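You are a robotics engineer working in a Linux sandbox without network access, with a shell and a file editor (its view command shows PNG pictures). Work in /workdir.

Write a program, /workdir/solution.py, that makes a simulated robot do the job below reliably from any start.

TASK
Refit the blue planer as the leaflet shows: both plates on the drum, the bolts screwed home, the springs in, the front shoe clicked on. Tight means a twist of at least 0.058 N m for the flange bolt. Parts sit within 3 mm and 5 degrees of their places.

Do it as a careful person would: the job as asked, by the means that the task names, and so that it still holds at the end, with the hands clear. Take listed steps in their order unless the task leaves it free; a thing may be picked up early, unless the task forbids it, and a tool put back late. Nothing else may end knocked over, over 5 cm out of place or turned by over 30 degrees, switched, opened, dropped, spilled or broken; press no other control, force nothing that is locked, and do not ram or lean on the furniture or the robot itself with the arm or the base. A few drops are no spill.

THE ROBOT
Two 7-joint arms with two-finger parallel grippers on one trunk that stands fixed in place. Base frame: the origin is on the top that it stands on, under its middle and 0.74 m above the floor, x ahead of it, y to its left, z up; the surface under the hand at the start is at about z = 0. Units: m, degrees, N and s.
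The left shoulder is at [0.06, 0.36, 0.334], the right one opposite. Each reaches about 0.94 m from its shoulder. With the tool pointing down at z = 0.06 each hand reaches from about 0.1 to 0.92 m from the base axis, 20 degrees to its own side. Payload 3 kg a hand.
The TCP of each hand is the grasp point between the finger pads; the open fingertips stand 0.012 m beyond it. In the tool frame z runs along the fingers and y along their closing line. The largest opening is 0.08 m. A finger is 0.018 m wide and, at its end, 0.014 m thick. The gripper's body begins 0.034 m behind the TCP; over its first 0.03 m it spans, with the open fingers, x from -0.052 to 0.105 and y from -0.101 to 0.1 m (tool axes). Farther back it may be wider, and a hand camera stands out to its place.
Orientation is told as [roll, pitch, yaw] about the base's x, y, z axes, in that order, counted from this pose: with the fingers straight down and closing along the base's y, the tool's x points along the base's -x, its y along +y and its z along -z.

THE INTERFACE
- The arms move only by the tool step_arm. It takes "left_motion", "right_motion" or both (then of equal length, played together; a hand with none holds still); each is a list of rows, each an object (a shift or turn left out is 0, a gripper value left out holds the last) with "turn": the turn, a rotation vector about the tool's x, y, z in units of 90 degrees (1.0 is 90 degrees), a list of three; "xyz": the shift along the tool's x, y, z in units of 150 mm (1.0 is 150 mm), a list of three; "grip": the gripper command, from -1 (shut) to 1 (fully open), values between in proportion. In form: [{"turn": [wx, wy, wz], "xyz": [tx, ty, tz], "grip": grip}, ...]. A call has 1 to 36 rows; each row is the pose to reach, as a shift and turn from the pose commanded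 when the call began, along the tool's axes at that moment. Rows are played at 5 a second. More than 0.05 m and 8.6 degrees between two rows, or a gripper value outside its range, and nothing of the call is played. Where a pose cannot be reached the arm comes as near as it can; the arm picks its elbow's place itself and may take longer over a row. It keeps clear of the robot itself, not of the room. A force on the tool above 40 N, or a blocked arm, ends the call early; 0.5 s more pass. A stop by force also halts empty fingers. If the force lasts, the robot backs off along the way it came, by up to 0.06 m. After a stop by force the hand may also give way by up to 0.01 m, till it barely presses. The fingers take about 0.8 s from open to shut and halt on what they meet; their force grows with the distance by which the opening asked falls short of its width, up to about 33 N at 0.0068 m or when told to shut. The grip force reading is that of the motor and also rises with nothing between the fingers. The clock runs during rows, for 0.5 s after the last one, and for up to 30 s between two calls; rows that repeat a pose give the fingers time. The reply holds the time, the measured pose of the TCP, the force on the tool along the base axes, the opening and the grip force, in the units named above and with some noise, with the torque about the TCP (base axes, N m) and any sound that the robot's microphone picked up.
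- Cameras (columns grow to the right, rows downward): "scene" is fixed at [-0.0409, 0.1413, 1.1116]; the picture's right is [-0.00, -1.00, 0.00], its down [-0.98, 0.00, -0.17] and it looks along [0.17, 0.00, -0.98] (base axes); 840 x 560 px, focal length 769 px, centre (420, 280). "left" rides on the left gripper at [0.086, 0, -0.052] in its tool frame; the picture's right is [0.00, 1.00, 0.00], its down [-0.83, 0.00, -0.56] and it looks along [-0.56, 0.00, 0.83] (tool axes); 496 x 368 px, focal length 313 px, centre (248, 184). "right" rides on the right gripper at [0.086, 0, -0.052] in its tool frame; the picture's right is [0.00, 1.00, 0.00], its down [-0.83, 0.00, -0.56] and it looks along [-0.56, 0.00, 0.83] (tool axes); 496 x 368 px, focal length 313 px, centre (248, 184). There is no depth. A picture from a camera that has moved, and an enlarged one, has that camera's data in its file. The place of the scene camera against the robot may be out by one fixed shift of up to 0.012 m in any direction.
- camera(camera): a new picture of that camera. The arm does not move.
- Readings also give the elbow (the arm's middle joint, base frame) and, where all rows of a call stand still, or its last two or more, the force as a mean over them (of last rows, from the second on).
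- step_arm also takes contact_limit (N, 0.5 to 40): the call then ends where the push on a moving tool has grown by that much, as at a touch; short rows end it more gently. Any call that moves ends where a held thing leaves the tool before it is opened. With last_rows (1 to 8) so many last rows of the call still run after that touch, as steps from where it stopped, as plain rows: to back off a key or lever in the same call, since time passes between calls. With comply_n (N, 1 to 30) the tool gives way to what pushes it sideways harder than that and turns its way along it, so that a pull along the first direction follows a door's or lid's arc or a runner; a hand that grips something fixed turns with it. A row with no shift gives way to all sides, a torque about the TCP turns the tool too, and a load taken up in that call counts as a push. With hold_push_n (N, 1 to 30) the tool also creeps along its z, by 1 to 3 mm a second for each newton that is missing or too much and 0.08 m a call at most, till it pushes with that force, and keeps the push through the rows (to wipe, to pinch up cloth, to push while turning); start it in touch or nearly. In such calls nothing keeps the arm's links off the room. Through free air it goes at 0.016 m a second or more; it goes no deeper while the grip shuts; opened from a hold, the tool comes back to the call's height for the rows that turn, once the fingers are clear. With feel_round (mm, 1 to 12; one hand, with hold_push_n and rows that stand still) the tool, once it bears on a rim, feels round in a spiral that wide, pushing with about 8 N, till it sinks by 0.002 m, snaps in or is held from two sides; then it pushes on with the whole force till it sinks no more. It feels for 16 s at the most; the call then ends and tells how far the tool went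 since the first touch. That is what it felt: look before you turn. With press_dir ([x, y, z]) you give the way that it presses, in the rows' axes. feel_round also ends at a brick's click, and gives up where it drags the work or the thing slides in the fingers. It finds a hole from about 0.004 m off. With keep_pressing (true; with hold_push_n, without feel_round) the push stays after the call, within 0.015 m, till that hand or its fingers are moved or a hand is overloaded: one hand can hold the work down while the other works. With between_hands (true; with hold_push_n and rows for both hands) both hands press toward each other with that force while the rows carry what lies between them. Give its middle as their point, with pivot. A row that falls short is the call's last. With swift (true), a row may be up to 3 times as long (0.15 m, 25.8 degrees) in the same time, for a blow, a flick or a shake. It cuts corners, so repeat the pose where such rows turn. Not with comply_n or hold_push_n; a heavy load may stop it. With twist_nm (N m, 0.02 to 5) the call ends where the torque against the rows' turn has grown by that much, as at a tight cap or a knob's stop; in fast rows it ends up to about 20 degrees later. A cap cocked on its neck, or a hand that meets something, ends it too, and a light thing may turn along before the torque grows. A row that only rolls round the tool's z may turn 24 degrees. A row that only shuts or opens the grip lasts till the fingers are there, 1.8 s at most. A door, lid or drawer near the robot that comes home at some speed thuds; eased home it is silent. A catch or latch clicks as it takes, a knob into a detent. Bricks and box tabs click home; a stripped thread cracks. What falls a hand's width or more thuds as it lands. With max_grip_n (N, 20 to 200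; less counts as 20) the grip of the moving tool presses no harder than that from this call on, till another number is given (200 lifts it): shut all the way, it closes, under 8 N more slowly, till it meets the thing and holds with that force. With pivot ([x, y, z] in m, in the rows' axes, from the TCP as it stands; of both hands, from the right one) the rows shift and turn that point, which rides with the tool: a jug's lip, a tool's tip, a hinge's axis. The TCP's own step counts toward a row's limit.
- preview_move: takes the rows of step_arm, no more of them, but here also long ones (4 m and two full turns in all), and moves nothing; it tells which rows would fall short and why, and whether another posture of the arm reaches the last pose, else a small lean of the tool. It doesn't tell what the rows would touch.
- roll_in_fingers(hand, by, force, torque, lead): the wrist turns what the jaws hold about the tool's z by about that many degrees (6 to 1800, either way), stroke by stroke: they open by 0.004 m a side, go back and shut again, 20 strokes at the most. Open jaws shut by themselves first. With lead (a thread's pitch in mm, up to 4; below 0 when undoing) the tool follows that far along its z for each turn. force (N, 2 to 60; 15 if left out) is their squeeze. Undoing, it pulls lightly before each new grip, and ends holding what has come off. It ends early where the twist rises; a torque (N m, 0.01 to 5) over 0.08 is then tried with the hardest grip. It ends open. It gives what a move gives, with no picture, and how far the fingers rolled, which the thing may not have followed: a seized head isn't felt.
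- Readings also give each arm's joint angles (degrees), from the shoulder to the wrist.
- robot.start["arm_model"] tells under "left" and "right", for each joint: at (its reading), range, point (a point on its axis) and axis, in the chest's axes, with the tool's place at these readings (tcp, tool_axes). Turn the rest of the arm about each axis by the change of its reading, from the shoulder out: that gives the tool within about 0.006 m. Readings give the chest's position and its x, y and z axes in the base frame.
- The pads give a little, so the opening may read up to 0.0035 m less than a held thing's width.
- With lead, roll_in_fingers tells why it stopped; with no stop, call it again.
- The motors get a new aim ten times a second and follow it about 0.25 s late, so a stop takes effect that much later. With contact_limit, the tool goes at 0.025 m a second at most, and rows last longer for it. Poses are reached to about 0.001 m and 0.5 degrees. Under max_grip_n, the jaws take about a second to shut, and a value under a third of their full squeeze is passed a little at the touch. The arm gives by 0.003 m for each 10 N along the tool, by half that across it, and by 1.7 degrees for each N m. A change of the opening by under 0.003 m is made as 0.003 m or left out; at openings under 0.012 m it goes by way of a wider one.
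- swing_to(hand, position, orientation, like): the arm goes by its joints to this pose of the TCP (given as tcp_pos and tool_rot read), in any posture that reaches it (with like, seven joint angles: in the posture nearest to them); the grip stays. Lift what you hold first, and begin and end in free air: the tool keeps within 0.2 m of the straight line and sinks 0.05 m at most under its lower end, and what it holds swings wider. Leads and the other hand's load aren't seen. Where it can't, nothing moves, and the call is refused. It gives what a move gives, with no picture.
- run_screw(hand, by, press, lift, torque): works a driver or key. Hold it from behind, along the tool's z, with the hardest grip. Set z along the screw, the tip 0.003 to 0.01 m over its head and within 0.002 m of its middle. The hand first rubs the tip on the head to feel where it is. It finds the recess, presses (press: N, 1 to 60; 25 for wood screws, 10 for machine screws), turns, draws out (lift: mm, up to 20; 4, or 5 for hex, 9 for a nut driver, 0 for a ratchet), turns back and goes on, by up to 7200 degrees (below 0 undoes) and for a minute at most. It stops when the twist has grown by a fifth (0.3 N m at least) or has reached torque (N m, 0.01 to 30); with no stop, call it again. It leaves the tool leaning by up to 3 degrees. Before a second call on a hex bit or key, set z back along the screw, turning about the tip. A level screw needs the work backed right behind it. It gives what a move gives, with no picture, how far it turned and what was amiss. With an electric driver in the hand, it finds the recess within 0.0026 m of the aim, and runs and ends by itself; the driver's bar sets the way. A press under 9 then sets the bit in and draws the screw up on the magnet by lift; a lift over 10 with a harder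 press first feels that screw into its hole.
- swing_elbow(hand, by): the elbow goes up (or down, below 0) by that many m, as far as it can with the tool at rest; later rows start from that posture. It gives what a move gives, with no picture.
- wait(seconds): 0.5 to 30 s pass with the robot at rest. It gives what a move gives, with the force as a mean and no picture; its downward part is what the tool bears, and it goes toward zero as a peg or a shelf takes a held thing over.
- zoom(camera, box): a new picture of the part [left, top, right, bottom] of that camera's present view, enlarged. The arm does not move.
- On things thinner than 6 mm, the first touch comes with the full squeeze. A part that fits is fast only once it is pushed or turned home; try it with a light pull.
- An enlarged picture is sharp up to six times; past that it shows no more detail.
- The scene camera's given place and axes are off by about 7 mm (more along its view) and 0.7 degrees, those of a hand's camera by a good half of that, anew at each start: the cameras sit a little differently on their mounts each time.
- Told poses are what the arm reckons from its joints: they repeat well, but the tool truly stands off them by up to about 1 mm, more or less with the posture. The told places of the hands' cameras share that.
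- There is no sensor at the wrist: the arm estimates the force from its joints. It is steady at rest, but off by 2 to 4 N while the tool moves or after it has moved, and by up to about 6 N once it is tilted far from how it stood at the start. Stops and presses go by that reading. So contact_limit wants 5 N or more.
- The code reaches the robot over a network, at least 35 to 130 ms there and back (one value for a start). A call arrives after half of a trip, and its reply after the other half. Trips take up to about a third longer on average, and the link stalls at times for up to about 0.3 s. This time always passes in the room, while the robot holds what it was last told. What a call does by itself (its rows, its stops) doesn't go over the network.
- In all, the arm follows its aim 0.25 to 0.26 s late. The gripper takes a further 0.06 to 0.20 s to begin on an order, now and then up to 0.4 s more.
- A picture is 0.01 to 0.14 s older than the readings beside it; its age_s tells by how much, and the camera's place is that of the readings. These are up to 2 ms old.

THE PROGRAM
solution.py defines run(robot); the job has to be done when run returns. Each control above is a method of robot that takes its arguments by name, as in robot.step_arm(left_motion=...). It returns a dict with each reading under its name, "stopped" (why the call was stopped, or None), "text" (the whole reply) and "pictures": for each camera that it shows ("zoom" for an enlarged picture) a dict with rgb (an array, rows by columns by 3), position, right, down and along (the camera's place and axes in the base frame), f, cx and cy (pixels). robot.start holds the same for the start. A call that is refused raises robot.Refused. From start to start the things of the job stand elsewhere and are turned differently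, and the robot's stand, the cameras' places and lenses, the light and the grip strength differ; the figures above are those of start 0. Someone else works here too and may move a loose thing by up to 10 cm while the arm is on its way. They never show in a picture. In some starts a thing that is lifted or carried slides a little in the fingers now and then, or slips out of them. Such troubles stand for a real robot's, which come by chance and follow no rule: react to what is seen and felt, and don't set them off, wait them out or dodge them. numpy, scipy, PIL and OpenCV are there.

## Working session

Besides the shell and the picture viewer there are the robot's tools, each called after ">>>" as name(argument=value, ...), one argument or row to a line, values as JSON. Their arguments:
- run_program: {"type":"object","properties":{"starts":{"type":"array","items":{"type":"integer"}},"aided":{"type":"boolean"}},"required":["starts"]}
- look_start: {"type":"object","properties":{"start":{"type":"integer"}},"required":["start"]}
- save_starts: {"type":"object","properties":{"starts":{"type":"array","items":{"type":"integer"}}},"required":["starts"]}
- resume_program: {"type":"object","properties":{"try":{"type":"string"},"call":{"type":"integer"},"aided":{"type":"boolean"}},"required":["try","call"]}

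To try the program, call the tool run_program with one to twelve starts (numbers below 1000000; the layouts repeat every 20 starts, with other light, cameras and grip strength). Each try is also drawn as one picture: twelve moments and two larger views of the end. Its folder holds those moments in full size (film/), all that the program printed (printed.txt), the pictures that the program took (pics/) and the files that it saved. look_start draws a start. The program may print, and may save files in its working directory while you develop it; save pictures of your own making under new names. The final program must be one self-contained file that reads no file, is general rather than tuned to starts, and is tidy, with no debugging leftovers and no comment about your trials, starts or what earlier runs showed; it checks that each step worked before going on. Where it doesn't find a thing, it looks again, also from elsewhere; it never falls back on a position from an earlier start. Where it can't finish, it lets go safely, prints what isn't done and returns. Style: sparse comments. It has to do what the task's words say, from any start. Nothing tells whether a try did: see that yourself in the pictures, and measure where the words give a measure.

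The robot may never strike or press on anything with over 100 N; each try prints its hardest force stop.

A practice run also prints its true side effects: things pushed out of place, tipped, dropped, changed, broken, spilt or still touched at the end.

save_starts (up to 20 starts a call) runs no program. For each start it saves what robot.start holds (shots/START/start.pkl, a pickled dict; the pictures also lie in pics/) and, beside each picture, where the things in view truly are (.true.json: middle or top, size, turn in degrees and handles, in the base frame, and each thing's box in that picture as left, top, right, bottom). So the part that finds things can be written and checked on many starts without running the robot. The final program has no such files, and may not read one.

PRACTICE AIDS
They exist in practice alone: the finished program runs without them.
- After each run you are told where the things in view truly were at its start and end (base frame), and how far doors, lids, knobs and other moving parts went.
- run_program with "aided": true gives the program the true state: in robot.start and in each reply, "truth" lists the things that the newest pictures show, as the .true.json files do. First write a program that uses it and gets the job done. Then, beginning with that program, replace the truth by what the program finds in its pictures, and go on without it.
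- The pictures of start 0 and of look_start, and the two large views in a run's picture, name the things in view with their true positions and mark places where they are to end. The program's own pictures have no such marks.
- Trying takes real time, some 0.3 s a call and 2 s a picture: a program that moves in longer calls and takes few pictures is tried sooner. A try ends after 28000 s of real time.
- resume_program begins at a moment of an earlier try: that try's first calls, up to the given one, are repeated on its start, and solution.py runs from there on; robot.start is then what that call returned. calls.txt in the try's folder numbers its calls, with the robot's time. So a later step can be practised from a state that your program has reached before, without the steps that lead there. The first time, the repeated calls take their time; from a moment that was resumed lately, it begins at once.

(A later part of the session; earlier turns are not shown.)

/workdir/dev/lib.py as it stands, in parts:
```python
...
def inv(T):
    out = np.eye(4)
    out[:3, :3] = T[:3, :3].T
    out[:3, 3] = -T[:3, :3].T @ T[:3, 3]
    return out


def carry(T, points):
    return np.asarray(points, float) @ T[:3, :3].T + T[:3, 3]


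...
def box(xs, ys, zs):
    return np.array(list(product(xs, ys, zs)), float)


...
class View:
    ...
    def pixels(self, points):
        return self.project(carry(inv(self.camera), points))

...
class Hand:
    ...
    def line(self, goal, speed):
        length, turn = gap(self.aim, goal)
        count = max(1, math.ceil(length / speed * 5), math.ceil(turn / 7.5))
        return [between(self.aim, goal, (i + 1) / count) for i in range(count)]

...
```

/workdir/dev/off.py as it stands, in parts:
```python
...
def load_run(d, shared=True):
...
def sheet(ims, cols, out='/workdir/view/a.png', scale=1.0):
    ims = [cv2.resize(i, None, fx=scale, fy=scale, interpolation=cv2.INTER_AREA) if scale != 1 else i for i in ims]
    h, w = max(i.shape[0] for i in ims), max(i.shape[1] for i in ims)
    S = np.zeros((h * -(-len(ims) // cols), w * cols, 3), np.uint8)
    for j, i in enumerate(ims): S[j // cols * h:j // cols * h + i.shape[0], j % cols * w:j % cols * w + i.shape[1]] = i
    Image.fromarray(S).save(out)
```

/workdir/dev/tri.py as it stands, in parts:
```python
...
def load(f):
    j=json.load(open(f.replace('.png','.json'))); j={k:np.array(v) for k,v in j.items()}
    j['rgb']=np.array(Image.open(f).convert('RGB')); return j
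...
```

```bash
cd /workdir && cat src/01_math.py src/02_models.py src/03_vision.py
```

```text
"""Refit the planer: two plates, three bolts, two springs and the front shoe.

Lengths are in mm, angles in degrees, poses are 4x4 matrices. The planer's frame has its origin
at the drum's middle hole, x along the row of holes and y toward the rear sole.
"""
import math
from itertools import product

import cv2
import numpy as np
from scipy.optimize import least_squares
from scipy.spatial import ConvexHull
from scipy.spatial.transform import Rotation

UP = np.array([0.0, 0.0, 1.0])


class Trouble(Exception):
    """A step did not work."""


# ---------------------------------------------------------------- poses

def twist(v):
    T = np.eye(4)
    T[:3, :3] = cv2.Rodrigues(np.radians(np.asarray(v[3:6], float)))[0]
    T[:3, 3] = v[:3]
    return T


def untwist(T):
    return np.r_[T[:3, 3], Rotation.from_matrix(T[:3, :3]).as_rotvec(degrees=True)]


def at(x=0.0, y=0.0, z=0.0):
    return twist([x, y, z, 0, 0, 0])


def rx(a):
    return twist([0, 0, 0, a, 0, 0])


def ry(a):
    return twist([0, 0, 0, 0, a, 0])


def rz(a):
    return twist([0, 0, 0, 0, 0, a])


def inv(T):
    out = np.eye(4)
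    out[:3, :3] = T[:3, :3].T
    out[:3, 3] = -T[:3, :3].T @ T[:3, 3]
    return out


def carry(T, points):
    return np.asarray(points, float) @ T[:3, :3].T + T[:3, 3]


def unit(v):
    return v / (np.linalg.norm(v, axis=-1, keepdims=True) + 1e-12)


def angle(a, b):
    return math.degrees(math.acos(np.clip(unit(a) @ unit(b), -1, 1)))


def heading(v):
    return math.degrees(math.atan2(v[1], v[0]))


def gap(A, B):
    v = untwist(inv(A) @ B)
    return np.linalg.norm(v[:3]), np.linalg.norm(v[3:])


def aligned(T, axis, direction):
    """T turned about its own origin by the least that lays one of its axes along a direction."""
    normal = np.cross(T[:3, axis], direction)
    out = twist(np.r_[0, 0, 0, unit(normal) * angle(T[:3, axis], direction)]) @ T
    out[:3, 3] = T[:3, 3]
    return out


def between(A, B, share):
    return A @ twist(untwist(inv(A) @ B) * share)


DOWN = ry(180)


# ---------------------------------------------------------------- shapes

def box(xs, ys, zs):
    return np.array(list(product(xs, ys, zs)), float)


def lathe(profile, x=0.0, y=0.0, sides=24):
    a = np.arange(sides) * 2 * np.pi / sides
    return np.vstack([np.c_[x + r * np.cos(a), y + r * np.sin(a), np.full(sides, z)] for r, z in profile])


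class Shape:
    """Convex solids and rings on their faces; hidden solids only block the view."""

    def __init__(self, solids, rings=(), hidden=(), lines=(), step=1.5):
        self.solids = [np.asarray(s, float) for s in solids]
        self.planes, rows = [], []
        for k, solid in enumerate(self.solids + list(hidden)):
            hull = ConvexHull(solid)
            self.planes.append(np.unique(hull.equations.round(5), axis=0))
            for i, j in product(range(len(hull.simplices) * (k < len(self.solids))), range(3)):
                n, m = hull.equations[i, :3], hull.equations[hull.neighbors[i, j], :3]
                if hull.neighbors[i, j] > i and n @ m < 0.9999:
                    rows += self.samples(*solid[np.delete(hull.simplices[i], j)], n, m, step)
        for a, b, normal in lines:
            rows += self.samples(np.array(a, float), np.array(b, float), normal, normal, step)
        for x, y, z, r, side in rings:
            for a in np.linspace(0, 2 * np.pi, max(20, int(12 * r / step)), endpoint=False):
                c, s = math.cos(a), math.sin(a)
                rows.append([x + r * c, y + r * s, z, -s, c, 0, 0, 0, side, 0, 0, side])
        self.points, self.tangents, self.n, self.m = np.split(np.array(rows).reshape(-1, 12), 4, axis=1)
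        self.corners = np.vstack(self.solids + list(hidden) or [self.points])
        bend = (self.n * self.m).sum(1)
        self.sharp = (bend < 0.7) | (bend > 0.9999)

    @staticmethod
    def samples(a, b, n, m, step):
        count = max(1, round(np.linalg.norm(b - a) / step))
        return [np.r_[a + (b - a) * (i + 0.5) / count, unit(b - a), n, m] for i in range(count)]

    def hides(self, points, eye, grow=-0.15):
        hit = np.zeros(len(points), bool)
        for planes in self.planes:
            room = grow - points @ planes[:, :3].T - planes[:, 3]
            rate = (eye - points) @ planes[:, :3].T
            t = room / np.where(np.abs(rate) < 1e-9, 1e-9, rate)
            enter = np.where(rate < 0, t, 0).max(1).clip(0)
            hit |= enter < np.where(rate >= 0, t, 1).min(1).clip(None, 1)
        return hit

    def outline(self, T, blockers=()):
        """Visible edge points of the shape at T; T and the blockers' poses are in the camera's frame."""
        eye = inv(T)[:3, 3]
        front = ((eye - self.points) * self.n).sum(1) > 0
        other = ((eye - self.points) * self.m).sum(1) > 0
        seen = np.flatnonzero((front != other) | (front & self.sharp))
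        seen = seen[~self.hides(self.points[seen], eye)]
        for shape, B, grow in blockers:
            seen = seen[~shape.hides(carry(inv(B) @ T, self.points[seen]), inv(B)[:3, 3], grow)]
        return seen


# ---------------------------------------------------------------- what the things look like

BENCH = -152.0
HOLES = (-27.0, 0.0, 27.0)
POCKETS = ((-22.0, -56.0), (22.0, -56.0))
FRONT, SOLE = -4.7, 13.3

PLANER = Shape(
    [box((-38.9, 38.9), (-84.8, -28.0), (-16, FRONT)), box((-12.2, 12.2), (-27.8, -21.7), (-12, -3.1)),
     box((-40.5, 40.5), (25.9, 191.7), (5.7, SOLE))],
    [(x, 0, 0, 2.65, 1) for x in HOLES] + [(x, y, FRONT, 7.9, 1) for x, y in POCKETS]
    + [(x, y, SOLE, 6.0, 1) for x in (-22.5, 22.5) for y in (46.1, 161.3)],
    [box((-40, 40), (-20, 20), (-30, 0)), box((-50, -41), (-27, 130), (-60, 4)),
     box((41, 50), (-27, 40), (-60, 4))], step=2.5)


def finger(side):
    mirror = np.array([1, side, 1])
    tip = [(s * x, y, z) for x, z in ((8.8, -5.85), (8.8, 7), (7.4, 10.5), (3.8, 12)) for y in (0, 14.4) for s in (-1, 1)]
    stem = np.vstack([box((-9, 9), (8, 16), (-5.85,)), box((-11, 11), (4, 27), (-36,))])
    lines = [((8.8, 0.5, -5.85), (8.8, 8.5, -5.85)), ((-8.8, 0.5, -5.85), (-8.8, 7, -5.85)),
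             ((8.8, 9.5, -4.5), (8.8, 9.5, 6.5)), ((8.8, 14.45, -4.5), (8.8, 14.4, 6.5)),
             ((7.5, 1, 10.32), (7.5, 12, 10.32)), ((8, 0, -5.85), (3, 0, -5.85)), ((-8, 0, -5.85), (-3, 0, -5.85))]
    return (Shape([], hidden=[tip * mirror, stem * mirror]),
            Shape([], lines=[(a * mirror, b * mirror, (1, 0, 0)) for a, b in lines], step=0.5))


FINGERS, PADS = ({side: finger(side)[k] for side in (-1, 1)} for k in (0, 1))
MOUNT = at(86.4, 0, -52.1) @ ry(-34.25) @ rz(90)

# ---------------------------------------------------------------- model fitting

class View:
    """A hand camera's picture, with the camera's told pose and the opening at that moment."""

    def __init__(self, picture, hand, told, opening):
        self.rgb, self.hand, self.told, self.opening = picture['rgb'], hand, told, opening
        self.f = float(picture['f'])
        self.centre = np.array([picture['cx'], picture['cy']], float) - 0.5
        self.size = np.array(self.rgb.shape[1::-1])
        self.tone = np.log(self.rgb.astype(np.float32) + 20)
        self.tensors, self.fields = {}, {}

    @property
    def tool(self):
        return self.told @ inv(self.hand.told_mount)

    @property
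    def camera(self):
        return self.tool @ self.hand.mount

    def project(self, points):
        return self.centre + self.f * points[..., :2] / points[..., 2:].clip(1)

    def pixels(self, points):
        return self.project(carry(inv(self.camera), points))

    def inside(self, uv, margin=3):
        return ((uv > margin) & (uv < self.size - 1 - margin)).all(-1)

    def on_level(self, uv, z):
        ray = self.camera[:3, :3] @ np.r_[(uv - self.centre) / self.f, 1]
        return self.camera[:3, 3] + ray * (z - self.camera[2, 3]) / ray[2]

    def tensor(self, blur):
        if blur not in self.tensors:
            self.tensors[blur] = gradient_tensor(self.tone, blur)
        return self.tensors[blur]

    def field(self, blur):
        """Edge directions as doubled angles, of length near 1 on a clear edge."""
        if blur not in self.fields:
            J = self.tensor(blur)
            F = (J[..., 0] - J[..., 2]) + 2j * J[..., 1]
            F = F / (np.abs(F) + 0.08 ** 2)
            F[[0, -1]] = F[:, [0, -1]] = 0
            self.fields[blur] = F.astype(np.complex64)
        return self.fields[blur]

    def sample(self, image, uv):
        u, v = np.moveaxis((uv + 0.5).clip(0, self.size - 1).astype(int), -1, 0)
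        return image[v, u]

    def agreement(self, shape, T, shifts, blockers, grain, most=120):
        """How well the outline lies on edges, to within grain mm, for each shift of T in the camera's frame."""
        seen, _, normal, depth = self.edges(shape, T, blockers, framed=False)
        if len(seen) < 6:
            return np.zeros(len(shifts))
        pick = np.linspace(0, len(seen) - 1, min(most, len(seen))).astype(int)
        blur = 0.9 * 1.5 ** max(0, round(math.log(0.5 * grain * self.f / np.median(depth) / 0.9, 1.5)))
        uv = self.project((carry(T, shape.points[seen[pick]]) + shifts[:, None]).astype(np.float32))
        wanted = (normal[pick, 0] - 1j * normal[pick, 1]) ** 2
        return (self.sample(self.field(blur), uv) @ wanted).real / len(pick)

    def slide(self, shape, T, blockers, span):
        """The shift across the line of sight, of up to span mm, that best lays the outline on edges."""
        steps = np.linspace(-span, span, 25)
        shifts = box(steps, steps, (0,))
        return shifts[self.agreement(shape, T, shifts, blockers, span / 12, 240).argmax()]

    def fingers(self, grow=0.6):
        T = inv(self.hand.mount)
        return [(FINGERS[s], T @ at(y=s * self.opening / 2), grow) for s in (-1, 1)]

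    def strength(self, uv, normal, offsets, blur):
        """How strongly the picture changes across, and not along, each edge at these offsets."""
        grid = (uv[:, None] + offsets[None, :, None] * normal[:, None]).astype(np.float32)
        J = cv2.remap(self.tensor(blur), grid[..., 0], grid[..., 1], cv2.INTER_LINEAR)
        c, s = normal[:, :1], normal[:, 1:]
        across = c * c * J[..., 0] + 2 * c * s * J[..., 1] + s * s * J[..., 2]
        return np.sqrt((across - 2.5 * (J[..., 0] + J[..., 2] - across)).clip(0))

    def edges(self, shape, T, blockers, framed=True):
        seen = shape.outline(T, blockers)
        points = carry(T, shape.points[seen])
        uv = self.project(points)
        along = self.project(points + 0.1 * shape.tangents[seen] @ T[:3, :3].T) - uv
        keep = (self.inside(uv) | (not framed)) & (points[:, 2] > 20)
        keep &= np.linalg.norm(along, axis=1) > 0.025 * self.f / points[:, 2].clip(1)
        return seen[keep], uv[keep], unit(along[keep])[:, ::-1] * [1, -1], points[keep, 2]

    def match(self, shape, T, blockers, span):
        """For each visible model point the likeliest edge within span mm."""
        seen, uv, normal, depth = self.edges(shape, T, blockers)
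        if len(seen) < 6:
            return None
        reach = max(2.0, span * self.f / np.median(depth))
        step = max(0.5, reach / 24)
        offsets = np.arange(-math.ceil(reach / step) - 1, math.ceil(reach / step) + 2) * step
        g = self.strength(uv, normal, offsets, 0.9 if reach < 12 else 1.6)
        mid = g[:, 1:-1]
        worth = mid ** 2 / (mid ** 2 + 0.08 ** 2) * (mid >= g[:, :-2]) * (mid > g[:, 2:])
        best = (worth * np.exp(-1.2 * (offsets[1:-1] / reach) ** 2)).argmax(1)
        row = np.arange(len(best))
        a, b, c = g[row, best], g[row, best + 1], g[row, best + 2]
        shift = offsets[best + 1] + step * (0.5 * (a - c) / np.minimum(a - 2 * b + c, -1e-9)).clip(-1, 1)
        return shape.points[seen], uv + shift[:, None] * normal, normal, worth[row, best], reach

    def support(self, shape, T, blockers=(), slack=1.2):
        """The share of the visible outline that lies on an edge."""
        seen, uv, normal, _ = self.edges(shape, T, blockers)
        if len(seen) < 6:
            return 0.0
        g = self.strength(uv, normal, np.linspace(-slack, slack, 5), 0.9).max(1)
        return float((g ** 2 / (g ** 2 + 0.08 ** 2)).mean())


def gradient_tensor(tone, blur):
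    soft = cv2.GaussianBlur(tone, (0, 0), blur)
    gx, gy = (cv2.Sobel(soft, cv2.CV_32F, i, 1 - i, scale=blur / 4) for i in (1, 0))
    return np.dstack([(gx * gx).sum(2), (gx * gy).sum(2), (gy * gy).sum(2)])


def refine(terms, sigma, spans, x=None):
    """Fit parameters to edges. A term is (view, shape, parameters -> pose in the camera, blockers)."""
    sigma = np.asarray(sigma, float)
    x = np.zeros(len(sigma)) if x is None else np.array(x, float)
    for span in spans:
        found = [(view, place, view.match(shape, place(x), blockers, span))
                 for view, shape, place, blockers in terms]
        found = [f for f in found if f[2] is not None]

        def misses(x):
            return [((view.project(carry(place(x), m[0])) - m[1]) * m[2]).sum(1) for view, place, m in found]

        for _ in range(3 if found else 0):
            now = misses(x)
            weight = np.concatenate([m[3] / (1 + (r / max(0.6, m[4] / 5)) ** 2) / max(1.0, m[4] / 4) ** 2
                                     * min(1.0, 120 / len(r)) for r, (_, _, m) in zip(now, found)])
            now = np.concatenate(now)
            J = np.array([np.concatenate(misses(x + d)) - now for d in np.eye(len(x)) * 1e-3]).T * 1e3
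            x -= np.linalg.solve(J.T @ (J * weight[:, None]) + np.diag(sigma ** -2.0),
                                 J.T @ (weight * now) + x / sigma ** 2)
    return x


def blockers_in(view, others):
    return view.fingers() + [(shape, inv(view.camera) @ T, grow) for shape, T, grow in others]


def fit(shape, T, views, sigma, spans, others=()):
    """The pose near T whose edges agree best with the views, and how well they do."""
    terms = []
    for k, view in enumerate(views):
        def place(x, k=k, C=inv(view.camera)):
            return at(*x[4 + 2 * k:6 + 2 * k] if k else ()) @ C @ T @ twist(x)
        terms.append((view, shape, place, blockers_in(view, others)))
    x = refine(terms, list(sigma) + [0.05] * (2 * len(views) - 2), spans)
    return T @ twist(x), float(np.mean([v.support(shape, place(x), b) for v, _, place, b in terms]))
```

```bash
cd /workdir && cat src/04_kinematics.py src/05_hand.py src/06_calib.py
```

```text
# ---------------------------------------------------------------- arm model

class Linkage:
    """Kinematics of one arm, and balls that enclose its links."""

    def __init__(self, start, side):
        model = start['arm_model'][side]
        chest = np.eye(4)
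        chest[:3, :3], chest[:3, 3] = np.array(start['chest axes']).T, np.array(start['chest position']) * 1000
        self.side = 1 if side == 'left' else -1
        self.zero, self.range = np.array(model['at'], float), np.array(model['range'], float)
        self.points = carry(chest, np.array(model['point']) * 1000)
        self.axes = unit(np.array(model['axis']) @ chest[:3, :3].T)
        self.tool = np.eye(4)
        self.tool[:3, :3] = Rotation.from_matrix(np.array(model['tool_axes']).T).as_matrix()
        self.tool[:3, 3] = np.array(model['tcp']) * 1000
        self.tool = chest @ self.tool

    def frames(self, q):
        T, points, axes = np.eye(4), np.empty((7, 3)), np.empty((7, 3))
        for i, (point, axis, turn) in enumerate(zip(self.points, self.axes, q - self.zero)):
            points[i], axes[i] = T[:3, :3] @ point + T[:3, 3], T[:3, :3] @ axis
            step = np.eye(4)
            step[:3, :3] = cv2.Rodrigues(axis * math.radians(turn))[0]
            step[:3, 3] = point - step[:3, :3] @ point
            T = T @ step
        return points, axes, T @ self.tool

    def solve(self, goal, q, rounds=40):
        """Joint angles near q that reach the goal, or None."""
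        q = np.array(q, float)
        for _ in range(rounds):
            points, axes, T = self.frames(q)
            error = np.r_[(goal[:3, 3] - T[:3, 3]) / 400, cv2.Rodrigues(goal[:3, :3] @ T[:3, :3].T)[0].ravel()]
            size = np.linalg.norm(error)
            if size < 1e-3:
                return q
            J = np.vstack([np.cross(axes, T[:3, 3] - points).T / 400, axes.T])
            q += np.degrees(J.T @ np.linalg.solve(J @ J.T + 1e-3 * np.eye(6), error * min(1, 0.4 / size)))
            q = q.clip(self.range[:, 0], self.range[:, 1])
        return None

    def postures(self, goal):
        """Postures with the elbow up or swung a little that reach the goal."""
        wrist = goal[:3, 3] - 207 * goal[:3, 2] - self.points[1]
        for swing in (0, 25, -25, 55, -55):
            q = np.array([-self.side * heading(wrist) - swing, 10, swing, 125, 0, 50, 0])
            _, axes, T = self.frames(q)
            roll = untwist(inv(T) @ aligned(goal, 2, T[:3, 2]))[5] * (axes[6] @ T[:3, 2])
            middle = self.range[6].mean()
            q[6] = np.clip((roll - middle + 180) % 360 - 180 + middle, *self.range[6])
            q = self.solve(goal, q)
            if q is not None:
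                yield q

    def slack(self, q):
        return np.minimum(q - self.range[:, 0], self.range[:, 1] - q).min()

    def balls(self, q):
        """Rows of x, y, z, radius: first the column and the upper arm, then from FOREARM on the rest."""
        p, a, T = self.frames(q)
        foot = p[1] * [1, 1, 0]
        upper, fore, z = unit(p[2] - p[1]), a[4] * -self.side, T[:3, 2]
        knob = unit(T[:3, 0] + self.side * T[:3, 1])
        rows = [(foot + [x, 0, h], r) for x, h, r in ((0, 20, 78), (-70, 40, 92), (0, 100, 66), (0, 170, 60))]
        rows += [(foot + 245 * UP - 40 * a[1], 62), (p[1] + 68 * a[1], 64), (p[1] - 68 * a[1], 64)]
        rows += [(p[1] + 80 * upper + 40 * a[1], 62), (p[1] + 160 * upper, 60), (p[1] + 230 * upper, 60)]
        rows += [(p[3] + 50 * a[3], 62), (p[3] - 50 * a[3], 62)]
        rows += [(p[4] - t * fore - s * a[5], r) for t, s, r in (
            (320, 0, 62), (260, 0, 60), (200, 10, 58), (145, 55, 48), (95, 78, 44), (45, 84, 46), (0, 82, 52),
            (0, 40, 52), (0, 0, 52))]
        rows += [(p[6] - t * z, 49) for t in (145, 110, 75, 40)] + [(p[6] - 22 * z + 55 * knob, 30)]
        return np.array([np.r_[c, r] for c, r in rows])


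FOREARM = 12

# ---------------------------------------------------------------- one arm and its camera

def told_tool(reply, side):
    T = np.eye(4)
    T[:3, :3] = Rotation.from_euler('xyz', reply[side + '_tool_rot'], degrees=True).as_matrix() @ DOWN[:3, :3]
    T[:3, 3] = np.array(reply[side + '_tcp_pos']) * 1000
    return T


def told_camera(picture):
    T = np.eye(4)
    T[:3, :3] = Rotation.from_matrix(np.array([picture[k] for k in ('right', 'down', 'along')]).T).as_matrix()
    T[:3, 3] = np.array(picture['position']) * 1000
    return T


class Hand:
    def __init__(self, robot, side):
        self.robot, self.side = robot, side
        self.linkage = Linkage(robot.start, side)
        picture = robot.start['pictures'][side]
        self.f, self.frame = picture['f'], np.array(picture['rgb'].shape[1::-1], float)
        self.mount, self.told_mount, self.offsets, self.planer = MOUNT, MOUNT, [], None
        self.bias = np.zeros(3)
        self.read(robot.start)
        self.aim = self.tool

    def read(self, reply):
        side = self.side
        self.tool = at(*-self.bias) @ told_tool(reply, side)
        self.q = np.array(reply[side + '_joint angles'], float)
        self.opening, self.squeeze = reply[side + '_opening'] * 1000, reply[side + '_grip_force']
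        self.force = np.array(reply.get(side + '_mean force', reply[side + '_ft_force']), float)
        self.stopped, self.text = reply['stopped'], reply['text']

    def row(self, goal, opening=None):
        v = untwist(inv(self.aim) @ goal)
        row = {'xyz': (v[:3] / 150).tolist(), 'turn': (v[3:] / 90).tolist()}
        if opening is not None:
            row['grip'] = float(np.clip(opening / 40 - 1, -1, 1))
        return row

    def play(self, path, opening=None, **options):
        """Run through the poses; True unless the call was stopped."""
        for i in range(0, len(path), 36):
            part = path[i:i + 36]
            self.read(self.robot.step_arm(**{self.side + '_motion': [self.row(T, opening) for T in part]}, **options))
            self.aim = self.tool if self.stopped or 'hold_push_n' in options else part[-1]
            if self.stopped:
                return False
        return True

    def line(self, goal, speed):
        length, turn = gap(self.aim, goal)
        count = max(1, math.ceil(length / speed * 5), math.ceil(turn / 7.5))
        return [between(self.aim, goal, (i + 1) / count) for i in range(count)]

    def move(self, goal, speed=150, opening=None):
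        """Straight through free air, made good once if the arm ends off the goal."""
        for _ in range(2):
            if not self.play(self.line(goal, speed) + [goal], opening):
                raise Trouble(f'the {self.side} arm was stopped: {self.stopped}')
            length, turn = gap(self.tool, goal)
            if length < 1.5 and turn < 0.8:
                return
            self.aim = self.tool
        if length > 4 or turn > 2:
            raise Trouble(f'the {self.side} arm fell short')

    def feel(self, goal, limit=6, speed=12):
        """Slowly toward the goal; True if something was touched on the way."""
        return not self.play(self.line(goal, speed) + [goal], contact_limit=limit)

    def grip(self, opening, force=200):
        self.play([self.aim] * 2, opening, max_grip_n=force)
        return self.opening

    def swing(self, goal, q):
        turn = Rotation.from_matrix(goal[:3, :3] @ DOWN[:3, :3].T).as_euler('xyz', degrees=True)
        self.read(self.robot.swing_to(hand=self.side, position=(goal[:3, 3] / 1000).tolist(),
                                      orientation=turn.tolist(), like=q.tolist()))
        self.aim = self.tool
        if self.stopped:
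            raise Trouble(f'the {self.side} arm was stopped: {self.stopped}')
        self.move(goal)

    def look(self, points=None, margin=0.0):
        """A picture, enlarged to the given points of the base frame and a margin round them."""
        if points is None:
            picture = self.robot.camera(camera=self.side)['pictures'][self.side]
        else:
            seen = carry(inv(self.tool @ self.mount), np.atleast_2d(points))
            depth = seen[:, 2:].clip(30)
            uv = self.frame / 2 + self.f * seen[:, :2] / depth
            low, high = (uv - margin * self.f / depth).min(0), (uv + margin * self.f / depth).max(0)
            half = self.frame / 2 * np.clip(((high - low) / self.frame).max(), 1 / 6, 1)
            middle = np.clip((low + high) / 2, half, self.frame - half)
            window = np.r_[middle - half, middle + half].round().astype(int).tolist()
            picture = self.robot.zoom(camera=self.side, box=window)['pictures']['zoom']
        if self.planer is None:
            self.offsets.append((inv(self.tool @ MOUNT) @ told_camera(picture))[2, 3])
            self.told_mount = MOUNT @ at(z=np.mean(self.offsets))
        view = View(picture, self, told_camera(picture), self.opening)
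        if self.planer is not None:
            self.bias += 0.5 * (self.tool - view.tool)[:3, 3]
            self.aim = self.tool = view.tool
        return view


def facing(target, distance, yaw, pitch=34.25):
    """The tool's pose whose camera looks at the target; the default pitch looks straight down."""
    turn = rz(yaw) @ ry(pitch) @ DOWN @ MOUNT
    turn[:3, 3] = target - distance * turn[:3, 2]
    return turn @ inv(MOUNT)



# ---------------------------------------------------------------- finding the planer, setting the cameras right

def pad_terms(views, mount):
    return [(view, PADS[s], lambda x, s=s, view=view: inv(mount(x)) @ at(y=s * view.opening / 2), [])
            for view in views for s in (-1, 1)]


def mount_from_fingers(view):
    """The camera's place on the hand, from one whole picture of the open fingers."""
    steps = np.arange(-14, 14.1, 0.7)
    shifts = box(steps, steps, steps[::2])
    worth = sum(view.agreement(pad, place(None), shifts, [], 1.0) for _, pad, place, _ in pad_terms([view], lambda _: MOUNT))
    mount = MOUNT @ at(*-shifts[worth.argmax()])
    return mount @ at(*refine(pad_terms([view], lambda x: mount @ at(*x)), [2, 2, 2], (1.0, 0.6)))


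def find_planer(view):
    """The planer's pose in a picture from above, and how well it fits."""
    middle = view.on_level(view.centre, -BENCH)
    steps = np.arange(-330, 331, 7.0)
    spots = box(middle[0] + steps, middle[1] + steps, (-BENCH,))
    spots = spots[view.inside(view.pixels(spots))]
    C, found = inv(view.camera), []
    for yaw in range(0, 360, 5):
        worth = view.agreement(PLANER, C @ at(*middle) @ rz(yaw), (spots - middle) @ C[:3, :3].T, [], 7, 80)
        found.append((worth.max(), at(*spots[worth.argmax()]) @ rz(yaw)))
    found.sort(key=lambda f: -f[0])
    return max((fit(PLANER, T, [view], [5, 5, 5, 1e-3, 1e-3, 3], (7, 5, 3, 2)) for _, T in found[:6]), key=lambda f: f[1])


def calibrate(hand, planer, finger_views, planer_views):
    """Set the hand's camera mount; give the planer's pose as this arm reckons it, and the worst fit."""
    start, terms, seen = hand.mount, [], []
    for k, view in enumerate(planer_views):
        T = inv(view.camera) @ planer
        T = view.camera @ at(*view.slide(PLANER, T, view.fingers(), 9)) @ T
        seen.append(inv(view.camera) @ fit(PLANER, T, [view], [3, 3, 6, 1, 1, 1], (2.5, 1.5, 0.8))[0])

        def place(x, k=k, view=view):
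            return inv(view.tool @ twist(x[12 + 6 * k:18 + 6 * k]) @ start @ twist(x[:6])) @ planer @ twist(x[6:12])
        terms.append((view, PLANER, place, view.fingers()))
    sigma = np.array([1.5] * 3 + [0.5] * 3 + [10, 10, 10, 0.1, 0.1, 3] + ([0.25] * 3 + [0.08] * 3) * len(seen))
    pads = pad_terms(finger_views, lambda x: start @ twist(x[:6]))
    x = least_squares(lambda x: np.concatenate([2 * untwist(inv(t[2](x)) @ T) for t, T in zip(terms, seen)] + [
        x / sigma, 3 * (start @ twist(x[:6]) @ inv(start))[:3, 3]]), np.zeros(len(sigma))).x
    x = refine(terms + pads, sigma, (1.2, 0.8, 0.5, 0.5), x)
    hand.mount = start @ twist(x[:6])
    fingers = sorted(view.support(pad, place(x)) for view, pad, place, _ in pads)[-2:]
    return planer @ twist(x[6:12]), min(fingers + [view.support(PLANER, place(x), b) for view, _, place, b in terms])
```

```bash
cd /workdir && cat dev/build.sh dev/rec.py dev/off.py dev/m0.py dev/g2.py dev/env.py dev/bundle.py
```

```text
#!/bin/bash
# build.sh [extra files...] : concatenates src/*.py (+ extras) into solution.py ; lib.py = src only
cd /workdir; cat src/*.py > dev/lib.py; cat src/*.py "$@" > solution.py
import pickle as _pk, time as _time
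_VIEWS = []
_look = Hand.look
def _rec_look(self, *a, **k):
    import sys
    v = _look(self, *a, **k)
    f = sys._getframe(1)
    _VIEWS.append(dict(side=self.side, tool=v.tool, told=v.told, told_mount=self.told_mount, read=self.tool, aim=self.aim, planer=self.planer, opening=v.opening, mount=self.mount, tag=f.f_code.co_name, q=self.q, truth=_TRUTH[0]))
    _pk.dump(_VIEWS, open('views.pkl', 'wb'))
    return v
Hand.look = _rec_look
_TRUTH = [None]
_read = Hand.read
def _rec_read(self, reply):
    _read(self, reply)
    if reply.get('truth'): _TRUTH[0] = reply['truth']
Hand.read = _rec_read
np.set_printoptions(precision=2, suppress=True, linewidth=160)
import sys; sys.path.insert(0,'/workdir/dev')
from lib import *
import lib, pickle, glob, json, time, os
from PIL import Image, ImageDraw
np.set_printoptions(precision=2, suppress=True, linewidth=160)
class FakeHand:
    def __init__(s, side): s.side, s.mount, s.told_mount = side, MOUNT, MOUNT
def load_run(d, shared=True):
    meta = pickle.load(open(d + '/views.pkl', 'rb'))
    fs = [f for f in sorted(glob.glob(d + '/pics/*.png')) if not os.path.basename(f).startswith('000_') and 'scene' not in f]
    hands = {s: FakeHand(s) for s in ('left', 'right')}
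    out = []
    for m, f in zip(meta, fs):
        pic = json.load(open(f[:-4] + '.json')); pic['rgb'] = np.array(Image.open(f).convert('RGB'))
        h = hands[m['side']] if shared else FakeHand(m['side'])
        h.mount, h.told_mount, h.planer = m['mount'], m.get('told_mount', MOUNT), m.get('planer')
        v = View(pic, h, m.get('told', m['tool'] @ MOUNT), m['opening']); v.tag, v.file, v.meta = m['tag'], f, m
        out.append(v)
    return out
def draw(v, items, k=1, text=None):
    im = cv2.resize(v.rgb, None, fx=k, fy=k, interpolation=cv2.INTER_CUBIC)
    for shape, T, col in items:
        _, uv, _, _ = v.edges(shape, inv(v.camera) @ T, v.fingers() if shape not in getattr(lib,'PADS',{}).values() else [])
        for u in (uv + 0.5) * k - 0.5: cv2.circle(im, (int(round(u[0])), int(round(u[1]))), 0 if k < 2 else 1, col, -1)
    if text: cv2.putText(im, text, (4, 14), 0, 0.45, (255, 255, 0), 1)
    return im
def sheet(ims, cols, out='/workdir/view/a.png', scale=1.0):
    ims = [cv2.resize(i, None, fx=scale, fy=scale, interpolation=cv2.INTER_AREA) if scale != 1 else i for i in ims]
    h, w = max(i.shape[0] for i in ims), max(i.shape[1] for i in ims)
    S = np.zeros((h * -(-len(ims) // cols), w * cols, 3), np.uint8)
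    for j, i in enumerate(ims): S[j // cols * h:j // cols * h + i.shape[0], j % cols * w:j % cols * w + i.shape[1]] = i
    Image.fromarray(S).save(out)
def setup(robot):
    global L, R, go, say, park, truth, S, H, P, tru
    L, R = Hand(robot, 'left'), Hand(robot, 'right')
    def go(h, T):
        for q in h.linkage.postures(T):
            try:
                h.swing(T, q); return True
            except (robot.Refused, Trouble) as e: print('fail', T[:3,3], e)
    def say(h, s): print(s, h.tool[:3,3]-H, h.force, 'open %.2f'%h.opening, h.squeeze, (h.stopped or '')[:70], [l for l in h.text.split('\n') if 'sound' in l.lower() or 'heard' in l.lower()])
    def park(h):
        s = h.linkage.side
        go(h, at(100, 850*s, 500) @ rz(90*s) @ DOWN)
    def tru(name): return [(np.array(t['centre'])*1000-H, t['tilt'], t['yaw']) for t in _TRUTH[0] if name in t['name']]
    truth = {}
    for t in robot.start['truth']: truth.setdefault(t['name'], []).append(t)
    S = np.array(truth['setting plate'][0]['centre'])*1000
    H = np.array([S[0]+133, S[1]-240, 152])
    P = at(*H)
def plates(robot, deep=3, pics=True):
    park(L)
    for name, dy, w, th, z0 in (('setting', 0, 24, 2.5, 0), ('clamp', -52, 27, 4, 2.5)):
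        plate = at(S[0], S[1]+dy, 20)
        d = deep - (th == 4) * 1.5
        G = plate @ at(z=12 - d) @ DOWN
        go(R, at(z=220) @ G)
        R.move(at(z=20) @ G, opening=w+10)
        R.move(G, 30)
        R.grip(0)
        R.move(at(z=15) @ G, 30); R.move(at(z=220) @ G)
        held = inv(G) @ plate
        a = 17
        lay = P @ at(0, -12, z0) @ rx(a) @ at(0, 12, 0)
        T = lay @ inv(held)
        R.move(at(z=50) @ T)
        R.move(at(z=10) @ T, 60); R.look(H, 45); R.play([R.aim]); print(name, 'in hand', tru(name)[0][0] + H - (R.tool @ held @ at(z=th/2))[:3,3])
        R.feel(at(z=-1) @ T, 5, 6); print('short by', R.tool[:3,3] - T[:3,3])
        R.grip(w+4)
        R.move(R.aim @ at(z=-60), 60)
        R.look(H, 45); R.play([R.aim]); print(tru(name))
def setup2(robot, x0, y0):
    robot.start['truth'] = [dict(name='setting plate', centre=[x0/1000, y0/1000, .021])]
    for s in ('left', 'right'): robot.start['pictures'][s] = dict(f=313., rgb=np.zeros((368, 496, 3)))
    setup(robot)
def cal(h):
    v = h.look()
    h.mount = mount_from_fingers(v)
    T, q = find_planer(v)
    fv = [h.look(carry(h.tool @ at(y=40*s), PADS[s].points), 3) for s in (-1, 1)]
    pv = []
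    for yaw, pitch, d in ((0,34,190),(0,0,170),(-80*h.linkage.side,10,190)):
        go(h, facing(carry(T, [0,-20,0]), d, yaw, pitch)); pv.append(h.look(carry(T, box((-45,45),(-90,60),(0,))), 3))
    h.planer, q = calibrate(h, T, fv, pv)
    print(h.side, untwist(inv(P) @ h.planer), q, np.array(h.offsets)[[0,3,4,5]].ravel())
def run(robot):
    setup(robot)
    def park2(h):
        for q1 in (0, -70, -135):
            q = np.array([q1, -20, 0, 125, 0, 75, 0.]); T = h.linkage.frames(q)[2]; h.swing(T, q)
    def unpark(h):
        for q1 in (-70, 0):
            q = np.array([q1, -20, 0, 125, 0, 75, 0.]); T = h.linkage.frames(q)[2]; h.swing(T, q)
    def shot(h, target, d, yaw, pitch, m):
        T = facing(H + target, d, yaw, pitch)
        try:
            h.move(at(z=max(0, 400 - h.aim[2,3])) @ h.aim)
            if go(h, at(z=max(0, 400 - T[2,3])) @ T): h.move(T)
        except Trouble as e: print(target, e)
        h.look(H + target, m)
    park2(L); L.look()
    go(R, facing(np.array([300,30,0]), 550, 0)); cal(R)
    shot(R, [0, -30, -70], 330, 90, -25, 100)
    shot(R, [40, 30, -70], 330, 170, -15, 120)
    shot(R, [-135, 185, -135], 230, 0, 34, 72); shot(R, [-135, 185, -135], 250, 0, -10, 72); shot(R, [-135, 185, -135], 330, 80, 10, 60)
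    shot(R, [-50, 130, -70], 330, 0, -20, 100)
    R.move(at(z=150) @ R.aim); park2(R); R.look()
    unpark(L); go(L, facing(np.array([300,30,0]), 550, 0)); cal(L)
    shot(L, [-135, -65, -135], 230, 0, 34, 60); shot(L, [-135, -65, -135], 250, 0, -10, 60); shot(L, [-135, -65, -135], 330, -80, 10, 60)
    shot(L, [-50, -10, -70], 330, 0, -20, 100)
    shot(L, [-50, -330, -130], 420, 0, 20, 200)
    shot(L, [0, 50, -70], 420, 0, 34, 150)
    # the right hand, seen by the left
    C = np.array([480, -60, 400.])
    go(L, facing(C + [0, 0, 60], 380, -90, -55.75))
    unpark(R)
    for yaw in (0, 90, -90):
        go(R, at(*C) @ rz(yaw) @ DOWN); L.look(C + [0,0,75], 105); R.look()
    go(R, at(*C) @ at(z=60) @ rx(-90) @ rz(90)); L.look(C + [0,0,60], 105); R.look()
from off import *
vs=load_run('runs/026_start15')
for v in vs: v.hand.told_mount=v.meta['told_mount'] if v.meta['planer'] is not None else v.hand.told_mount
order=(0,7,8,9,10,11,12,13,20,21,22,23,24,25)
def ray(i,u,v):
    k=order.index(i); w=vs[i]; uv=np.array([u-k%4*496,v-k//4*368.])
    C=inv(w.hand.planer)@w.camera
    return C[:3,3],unit(C[:3,:3]@np.r_[(uv-w.centre)/w.f,1])
def tri(*obs):
    A=np.zeros((3,3));b=np.zeros(3);R=[ray(*o) for o in obs]
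    for o,d in R: M=np.eye(3)-np.outer(d,d);A+=M;b+=M@o
    p=np.linalg.solve(A,b); return p.round(1), round(max(np.linalg.norm(np.cross(p-o,d)) for o,d in R),1)
def on(i,u,v,axis,val):
    o,d=ray(i,u,v); return (o+d*(val-o[axis])/d[axis]).round(1)
if __name__=='__main__':
    print('bolt block',tri((9,1658,120),(11,805,458)),tri((9,1658,257),(11,638,484)))
    print('shoe block',tri((20,106,816),(21,588,877)),tri((20,234,1037),(21,735,1024)))
    print('spring block',tri((20,311,827),(21,809,828)),tri((20,391,1026),(21,880,975)))
    print('tray2',tri((20,54,820),(21,525,811)),tri((20,446,1030),(21,934,970)), 'screw',tri((20,425,927),(21,923,901)))
    print('tray1',[on(9,*p,2,-146) for p in ((1514,111),(1959,268),(1533,248),(1940,248))],[on(9,*p,2,-128) for p in ((1548,120),(1658,257))])
    print('post',tri((23,1607,990),(7,870,222),(25,577,1211)),tri((23,1675,990),(7,868,252),(25,620,1211)),tri((23,1632,828),(7,851,40)))
    print('base',tri((21,657,1022),(23,1580,792)),tri((12,1409,424),(9,1838,313)),on(8,1428,38,2,-140))
    print('rear post',[on(12,*p,0,-34) for p in ((1225,545),(1294,545),(1230,480))])
    print('belt',[on(25,*p,2,-20) for p in ((646,1205),(740,1196),(832,1205))], on(7,873,300,1,0), [on(23,*p,0,-70) for p in ((1708,1000),(1745,1030),(1745,960),(1930,920),(1930,1010))], [on(12,*p,0,-70) for p in ((1212,590),(1150,550),(1150,638))])
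    print('walls',[on(25,*p,2,2) for p in ((634,1222),(858,1217),(634,1355),(730,1364),(750,1400),(844,1400))])
    print('nb',[on(24,*p,2,-140) for p in ((225,1195),(253,1266),(250,1390),(200,1337))],on(24,288,1438,2,113))
from off import *
from scipy.spatial import cKDTree
def station(d):
    m = pickle.load(open(d+'/views.pkl','rb'))[0]['truth']
    S = np.array([t for t in m if t['name']=='setting plate'][0]['centre'])*1000
    return at(S[0]+133, S[1]-240, 152)
def bundle(make, par, psig, groups, spans, verbose=True):
    """make(par)->dict of shapes. groups: list of dict(x, sigma, terms=[(view, key, place(x), blockers)])"""
    names=list(psig); p0={k:par[k] for k in names}
    for span in spans:
        shapes=make(par); D={k:[] for k in shapes}
        for n in names:
            sh=make({**par,n:par[n]+0.01})
            for k in shapes:
                d,i=cKDTree(np.c_[sh[k].points,sh[k].n+sh[k].m]).query(np.c_[shapes[k].points,shapes[k].n+shapes[k].m])
                dd=(sh[k].points[i]-shapes[k].points)/0.01; dd[d>0.1]=0
                D[k].append(dd)
        A=np.diag([psig[n]**-2. for n in names]); b=np.array([(par[n]-p0[n])/psig[n]**2 for n in names]); keep=[]; allr=[]
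        for g in groups:
            x=g['x']; sg=np.array(g['sigma'],float); rows=[]
            for v,k,place,bl in g['terms']:
                sh=shapes[k]; T=place(x); m=v.match(sh,T,bl,span)
                if m is None: continue
                seen=v.edges(sh,T,bl)[0]
                f=lambda T,p:((v.project(carry(T,p))-m[1])*m[2]).sum(1)
                r=f(T,m[0]); w=m[3]/(1+(r/max(0.6,m[4]/5))**2)/max(1,m[4]/4)**2*min(1,120/len(r))
                Jx=np.array([f(place(x+d),m[0])-r for d in np.eye(len(x))*1e-3]).T*1e3
                Jp=np.array([f(T,m[0]+dd[seen]*1e-3)-r for dd in D[k]]).T*1e3 if names else np.zeros((len(r),0))
                rows.append((r,w,Jx,Jp)); allr.append(r[m[3]>0.5])
            r,w,Jx,Jp=(np.concatenate(c) for c in zip(*rows))
            Hxx=Jx.T@(Jx*w[:,None])+np.diag(sg**-2.); Hxp=Jx.T@(Jp*w[:,None]); gx=Jx.T@(w*r)+x/sg**2
            Hi=np.linalg.inv(Hxx)
            A=A+Jp.T@(Jp*w[:,None])-Hxp.T@Hi@Hxp; b=b+Jp.T@(w*r)-Hxp.T@Hi@gx; keep.append((g,Hi,Hxp,gx))
        dp=-np.linalg.solve(A,b) if names else np.zeros(0)
        for n,d in zip(names,dp): par[n]+=d
        for g,Hi,Hxp,gx in keep: g['x']=g['x']-Hi@(gx+Hxp@dp); g['sd']=np.sqrt(np.diag(Hi))
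    if verbose: print('median|r|',np.median(np.abs(np.concatenate(allr))).round(2), {k:round(float(par[k]),2) for k in names})
    return par
```

```bash
cd /workdir && ls start0/pics shots/0 shots/0/pics && cat shots/0/pics/*scene*.true.json | python3 -c "
import json,sys
for t in json.load(sys.stdin): print(t)" ; ls runs
```

```text
shots/0:
pics
start.pkl

shots/0/pics:
000_left.json
000_left.png
000_left.true.json
000_right.json
000_right.png
000_right.true.json
000_scene.json
000_scene.png
000_scene.true.json

start0/pics:
000_left.json
000_left.png
000_right.json
000_right.png
000_scene.json
000_scene.png
time_s
things
002_start9
003_start9
004_start11
005_start0
006_start9
007_start8
007_start9
008_start9
009_start15
010_start0
010_start1
010_start2
010_start3
010_start4
010_start5
010_start6
010_start7
010_start8
010_start9
011_start1
012_start1
013_start1
014_start1
014_start10
014_start14
014_start9
015_start14
016_start14
017_start14
018_start14
019_start14
020_start14
021_start14
022_start14
023_start14
024_start15
025_start15
026_start15
```

View /workdir/start0/pics/000_scene.png

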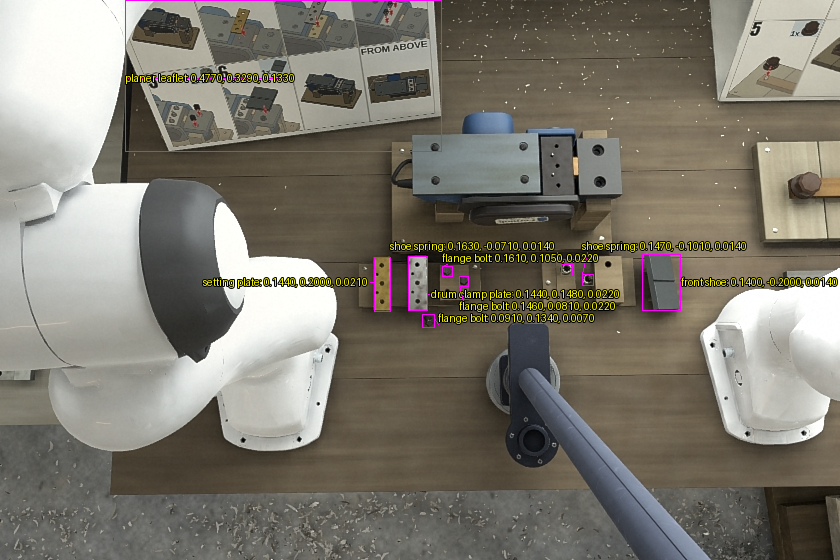

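```bash
cd /workdir && cat > dev/t_hand.py <<'EOF'
from off import *
vs=load_run('runs/026_start15')
HB=[box((-21,21),(-101,101),(-100,-34)), box((-52,-20),(-18,18),(-82,-42)), box((70,105),(-16,16),(-70,-34)),
    box((-9,9),(40,54.4),(-6,12)), box((-9,9),(-54.4,-40),(-6,12)), box((-11,11),(44,67),(-36,-6))]
ims=[]
for i in (26,28,30,32):
    v=vs[i]; T=vs[i+1].meta['read']
    # bring the right arm's frame into the left's via the planer
    T=v.hand.planer@inv(vs[i+1].hand.planer)@T
    k=2
    im=cv2.resize(v.rgb,None,fx=k,fy=k,interpolation=cv2.INTER_CUBIC)
    for b in HB:
        uv=(v.pixels(carry(T,b))+.5)*k
        for a in range(8):
            for c in (1,2,4):
                if a^c>a: cv2.line(im,tuple(uv[a].astype(int)),tuple(uv[a^c].astype(int)),(255,0,0),1)
    ims.append(im)
sheet(ims,2)
EOF
cd dev && ./build.sh && cd /workdir && python3 dev/t_hand.py
```

```text
(no output)
```

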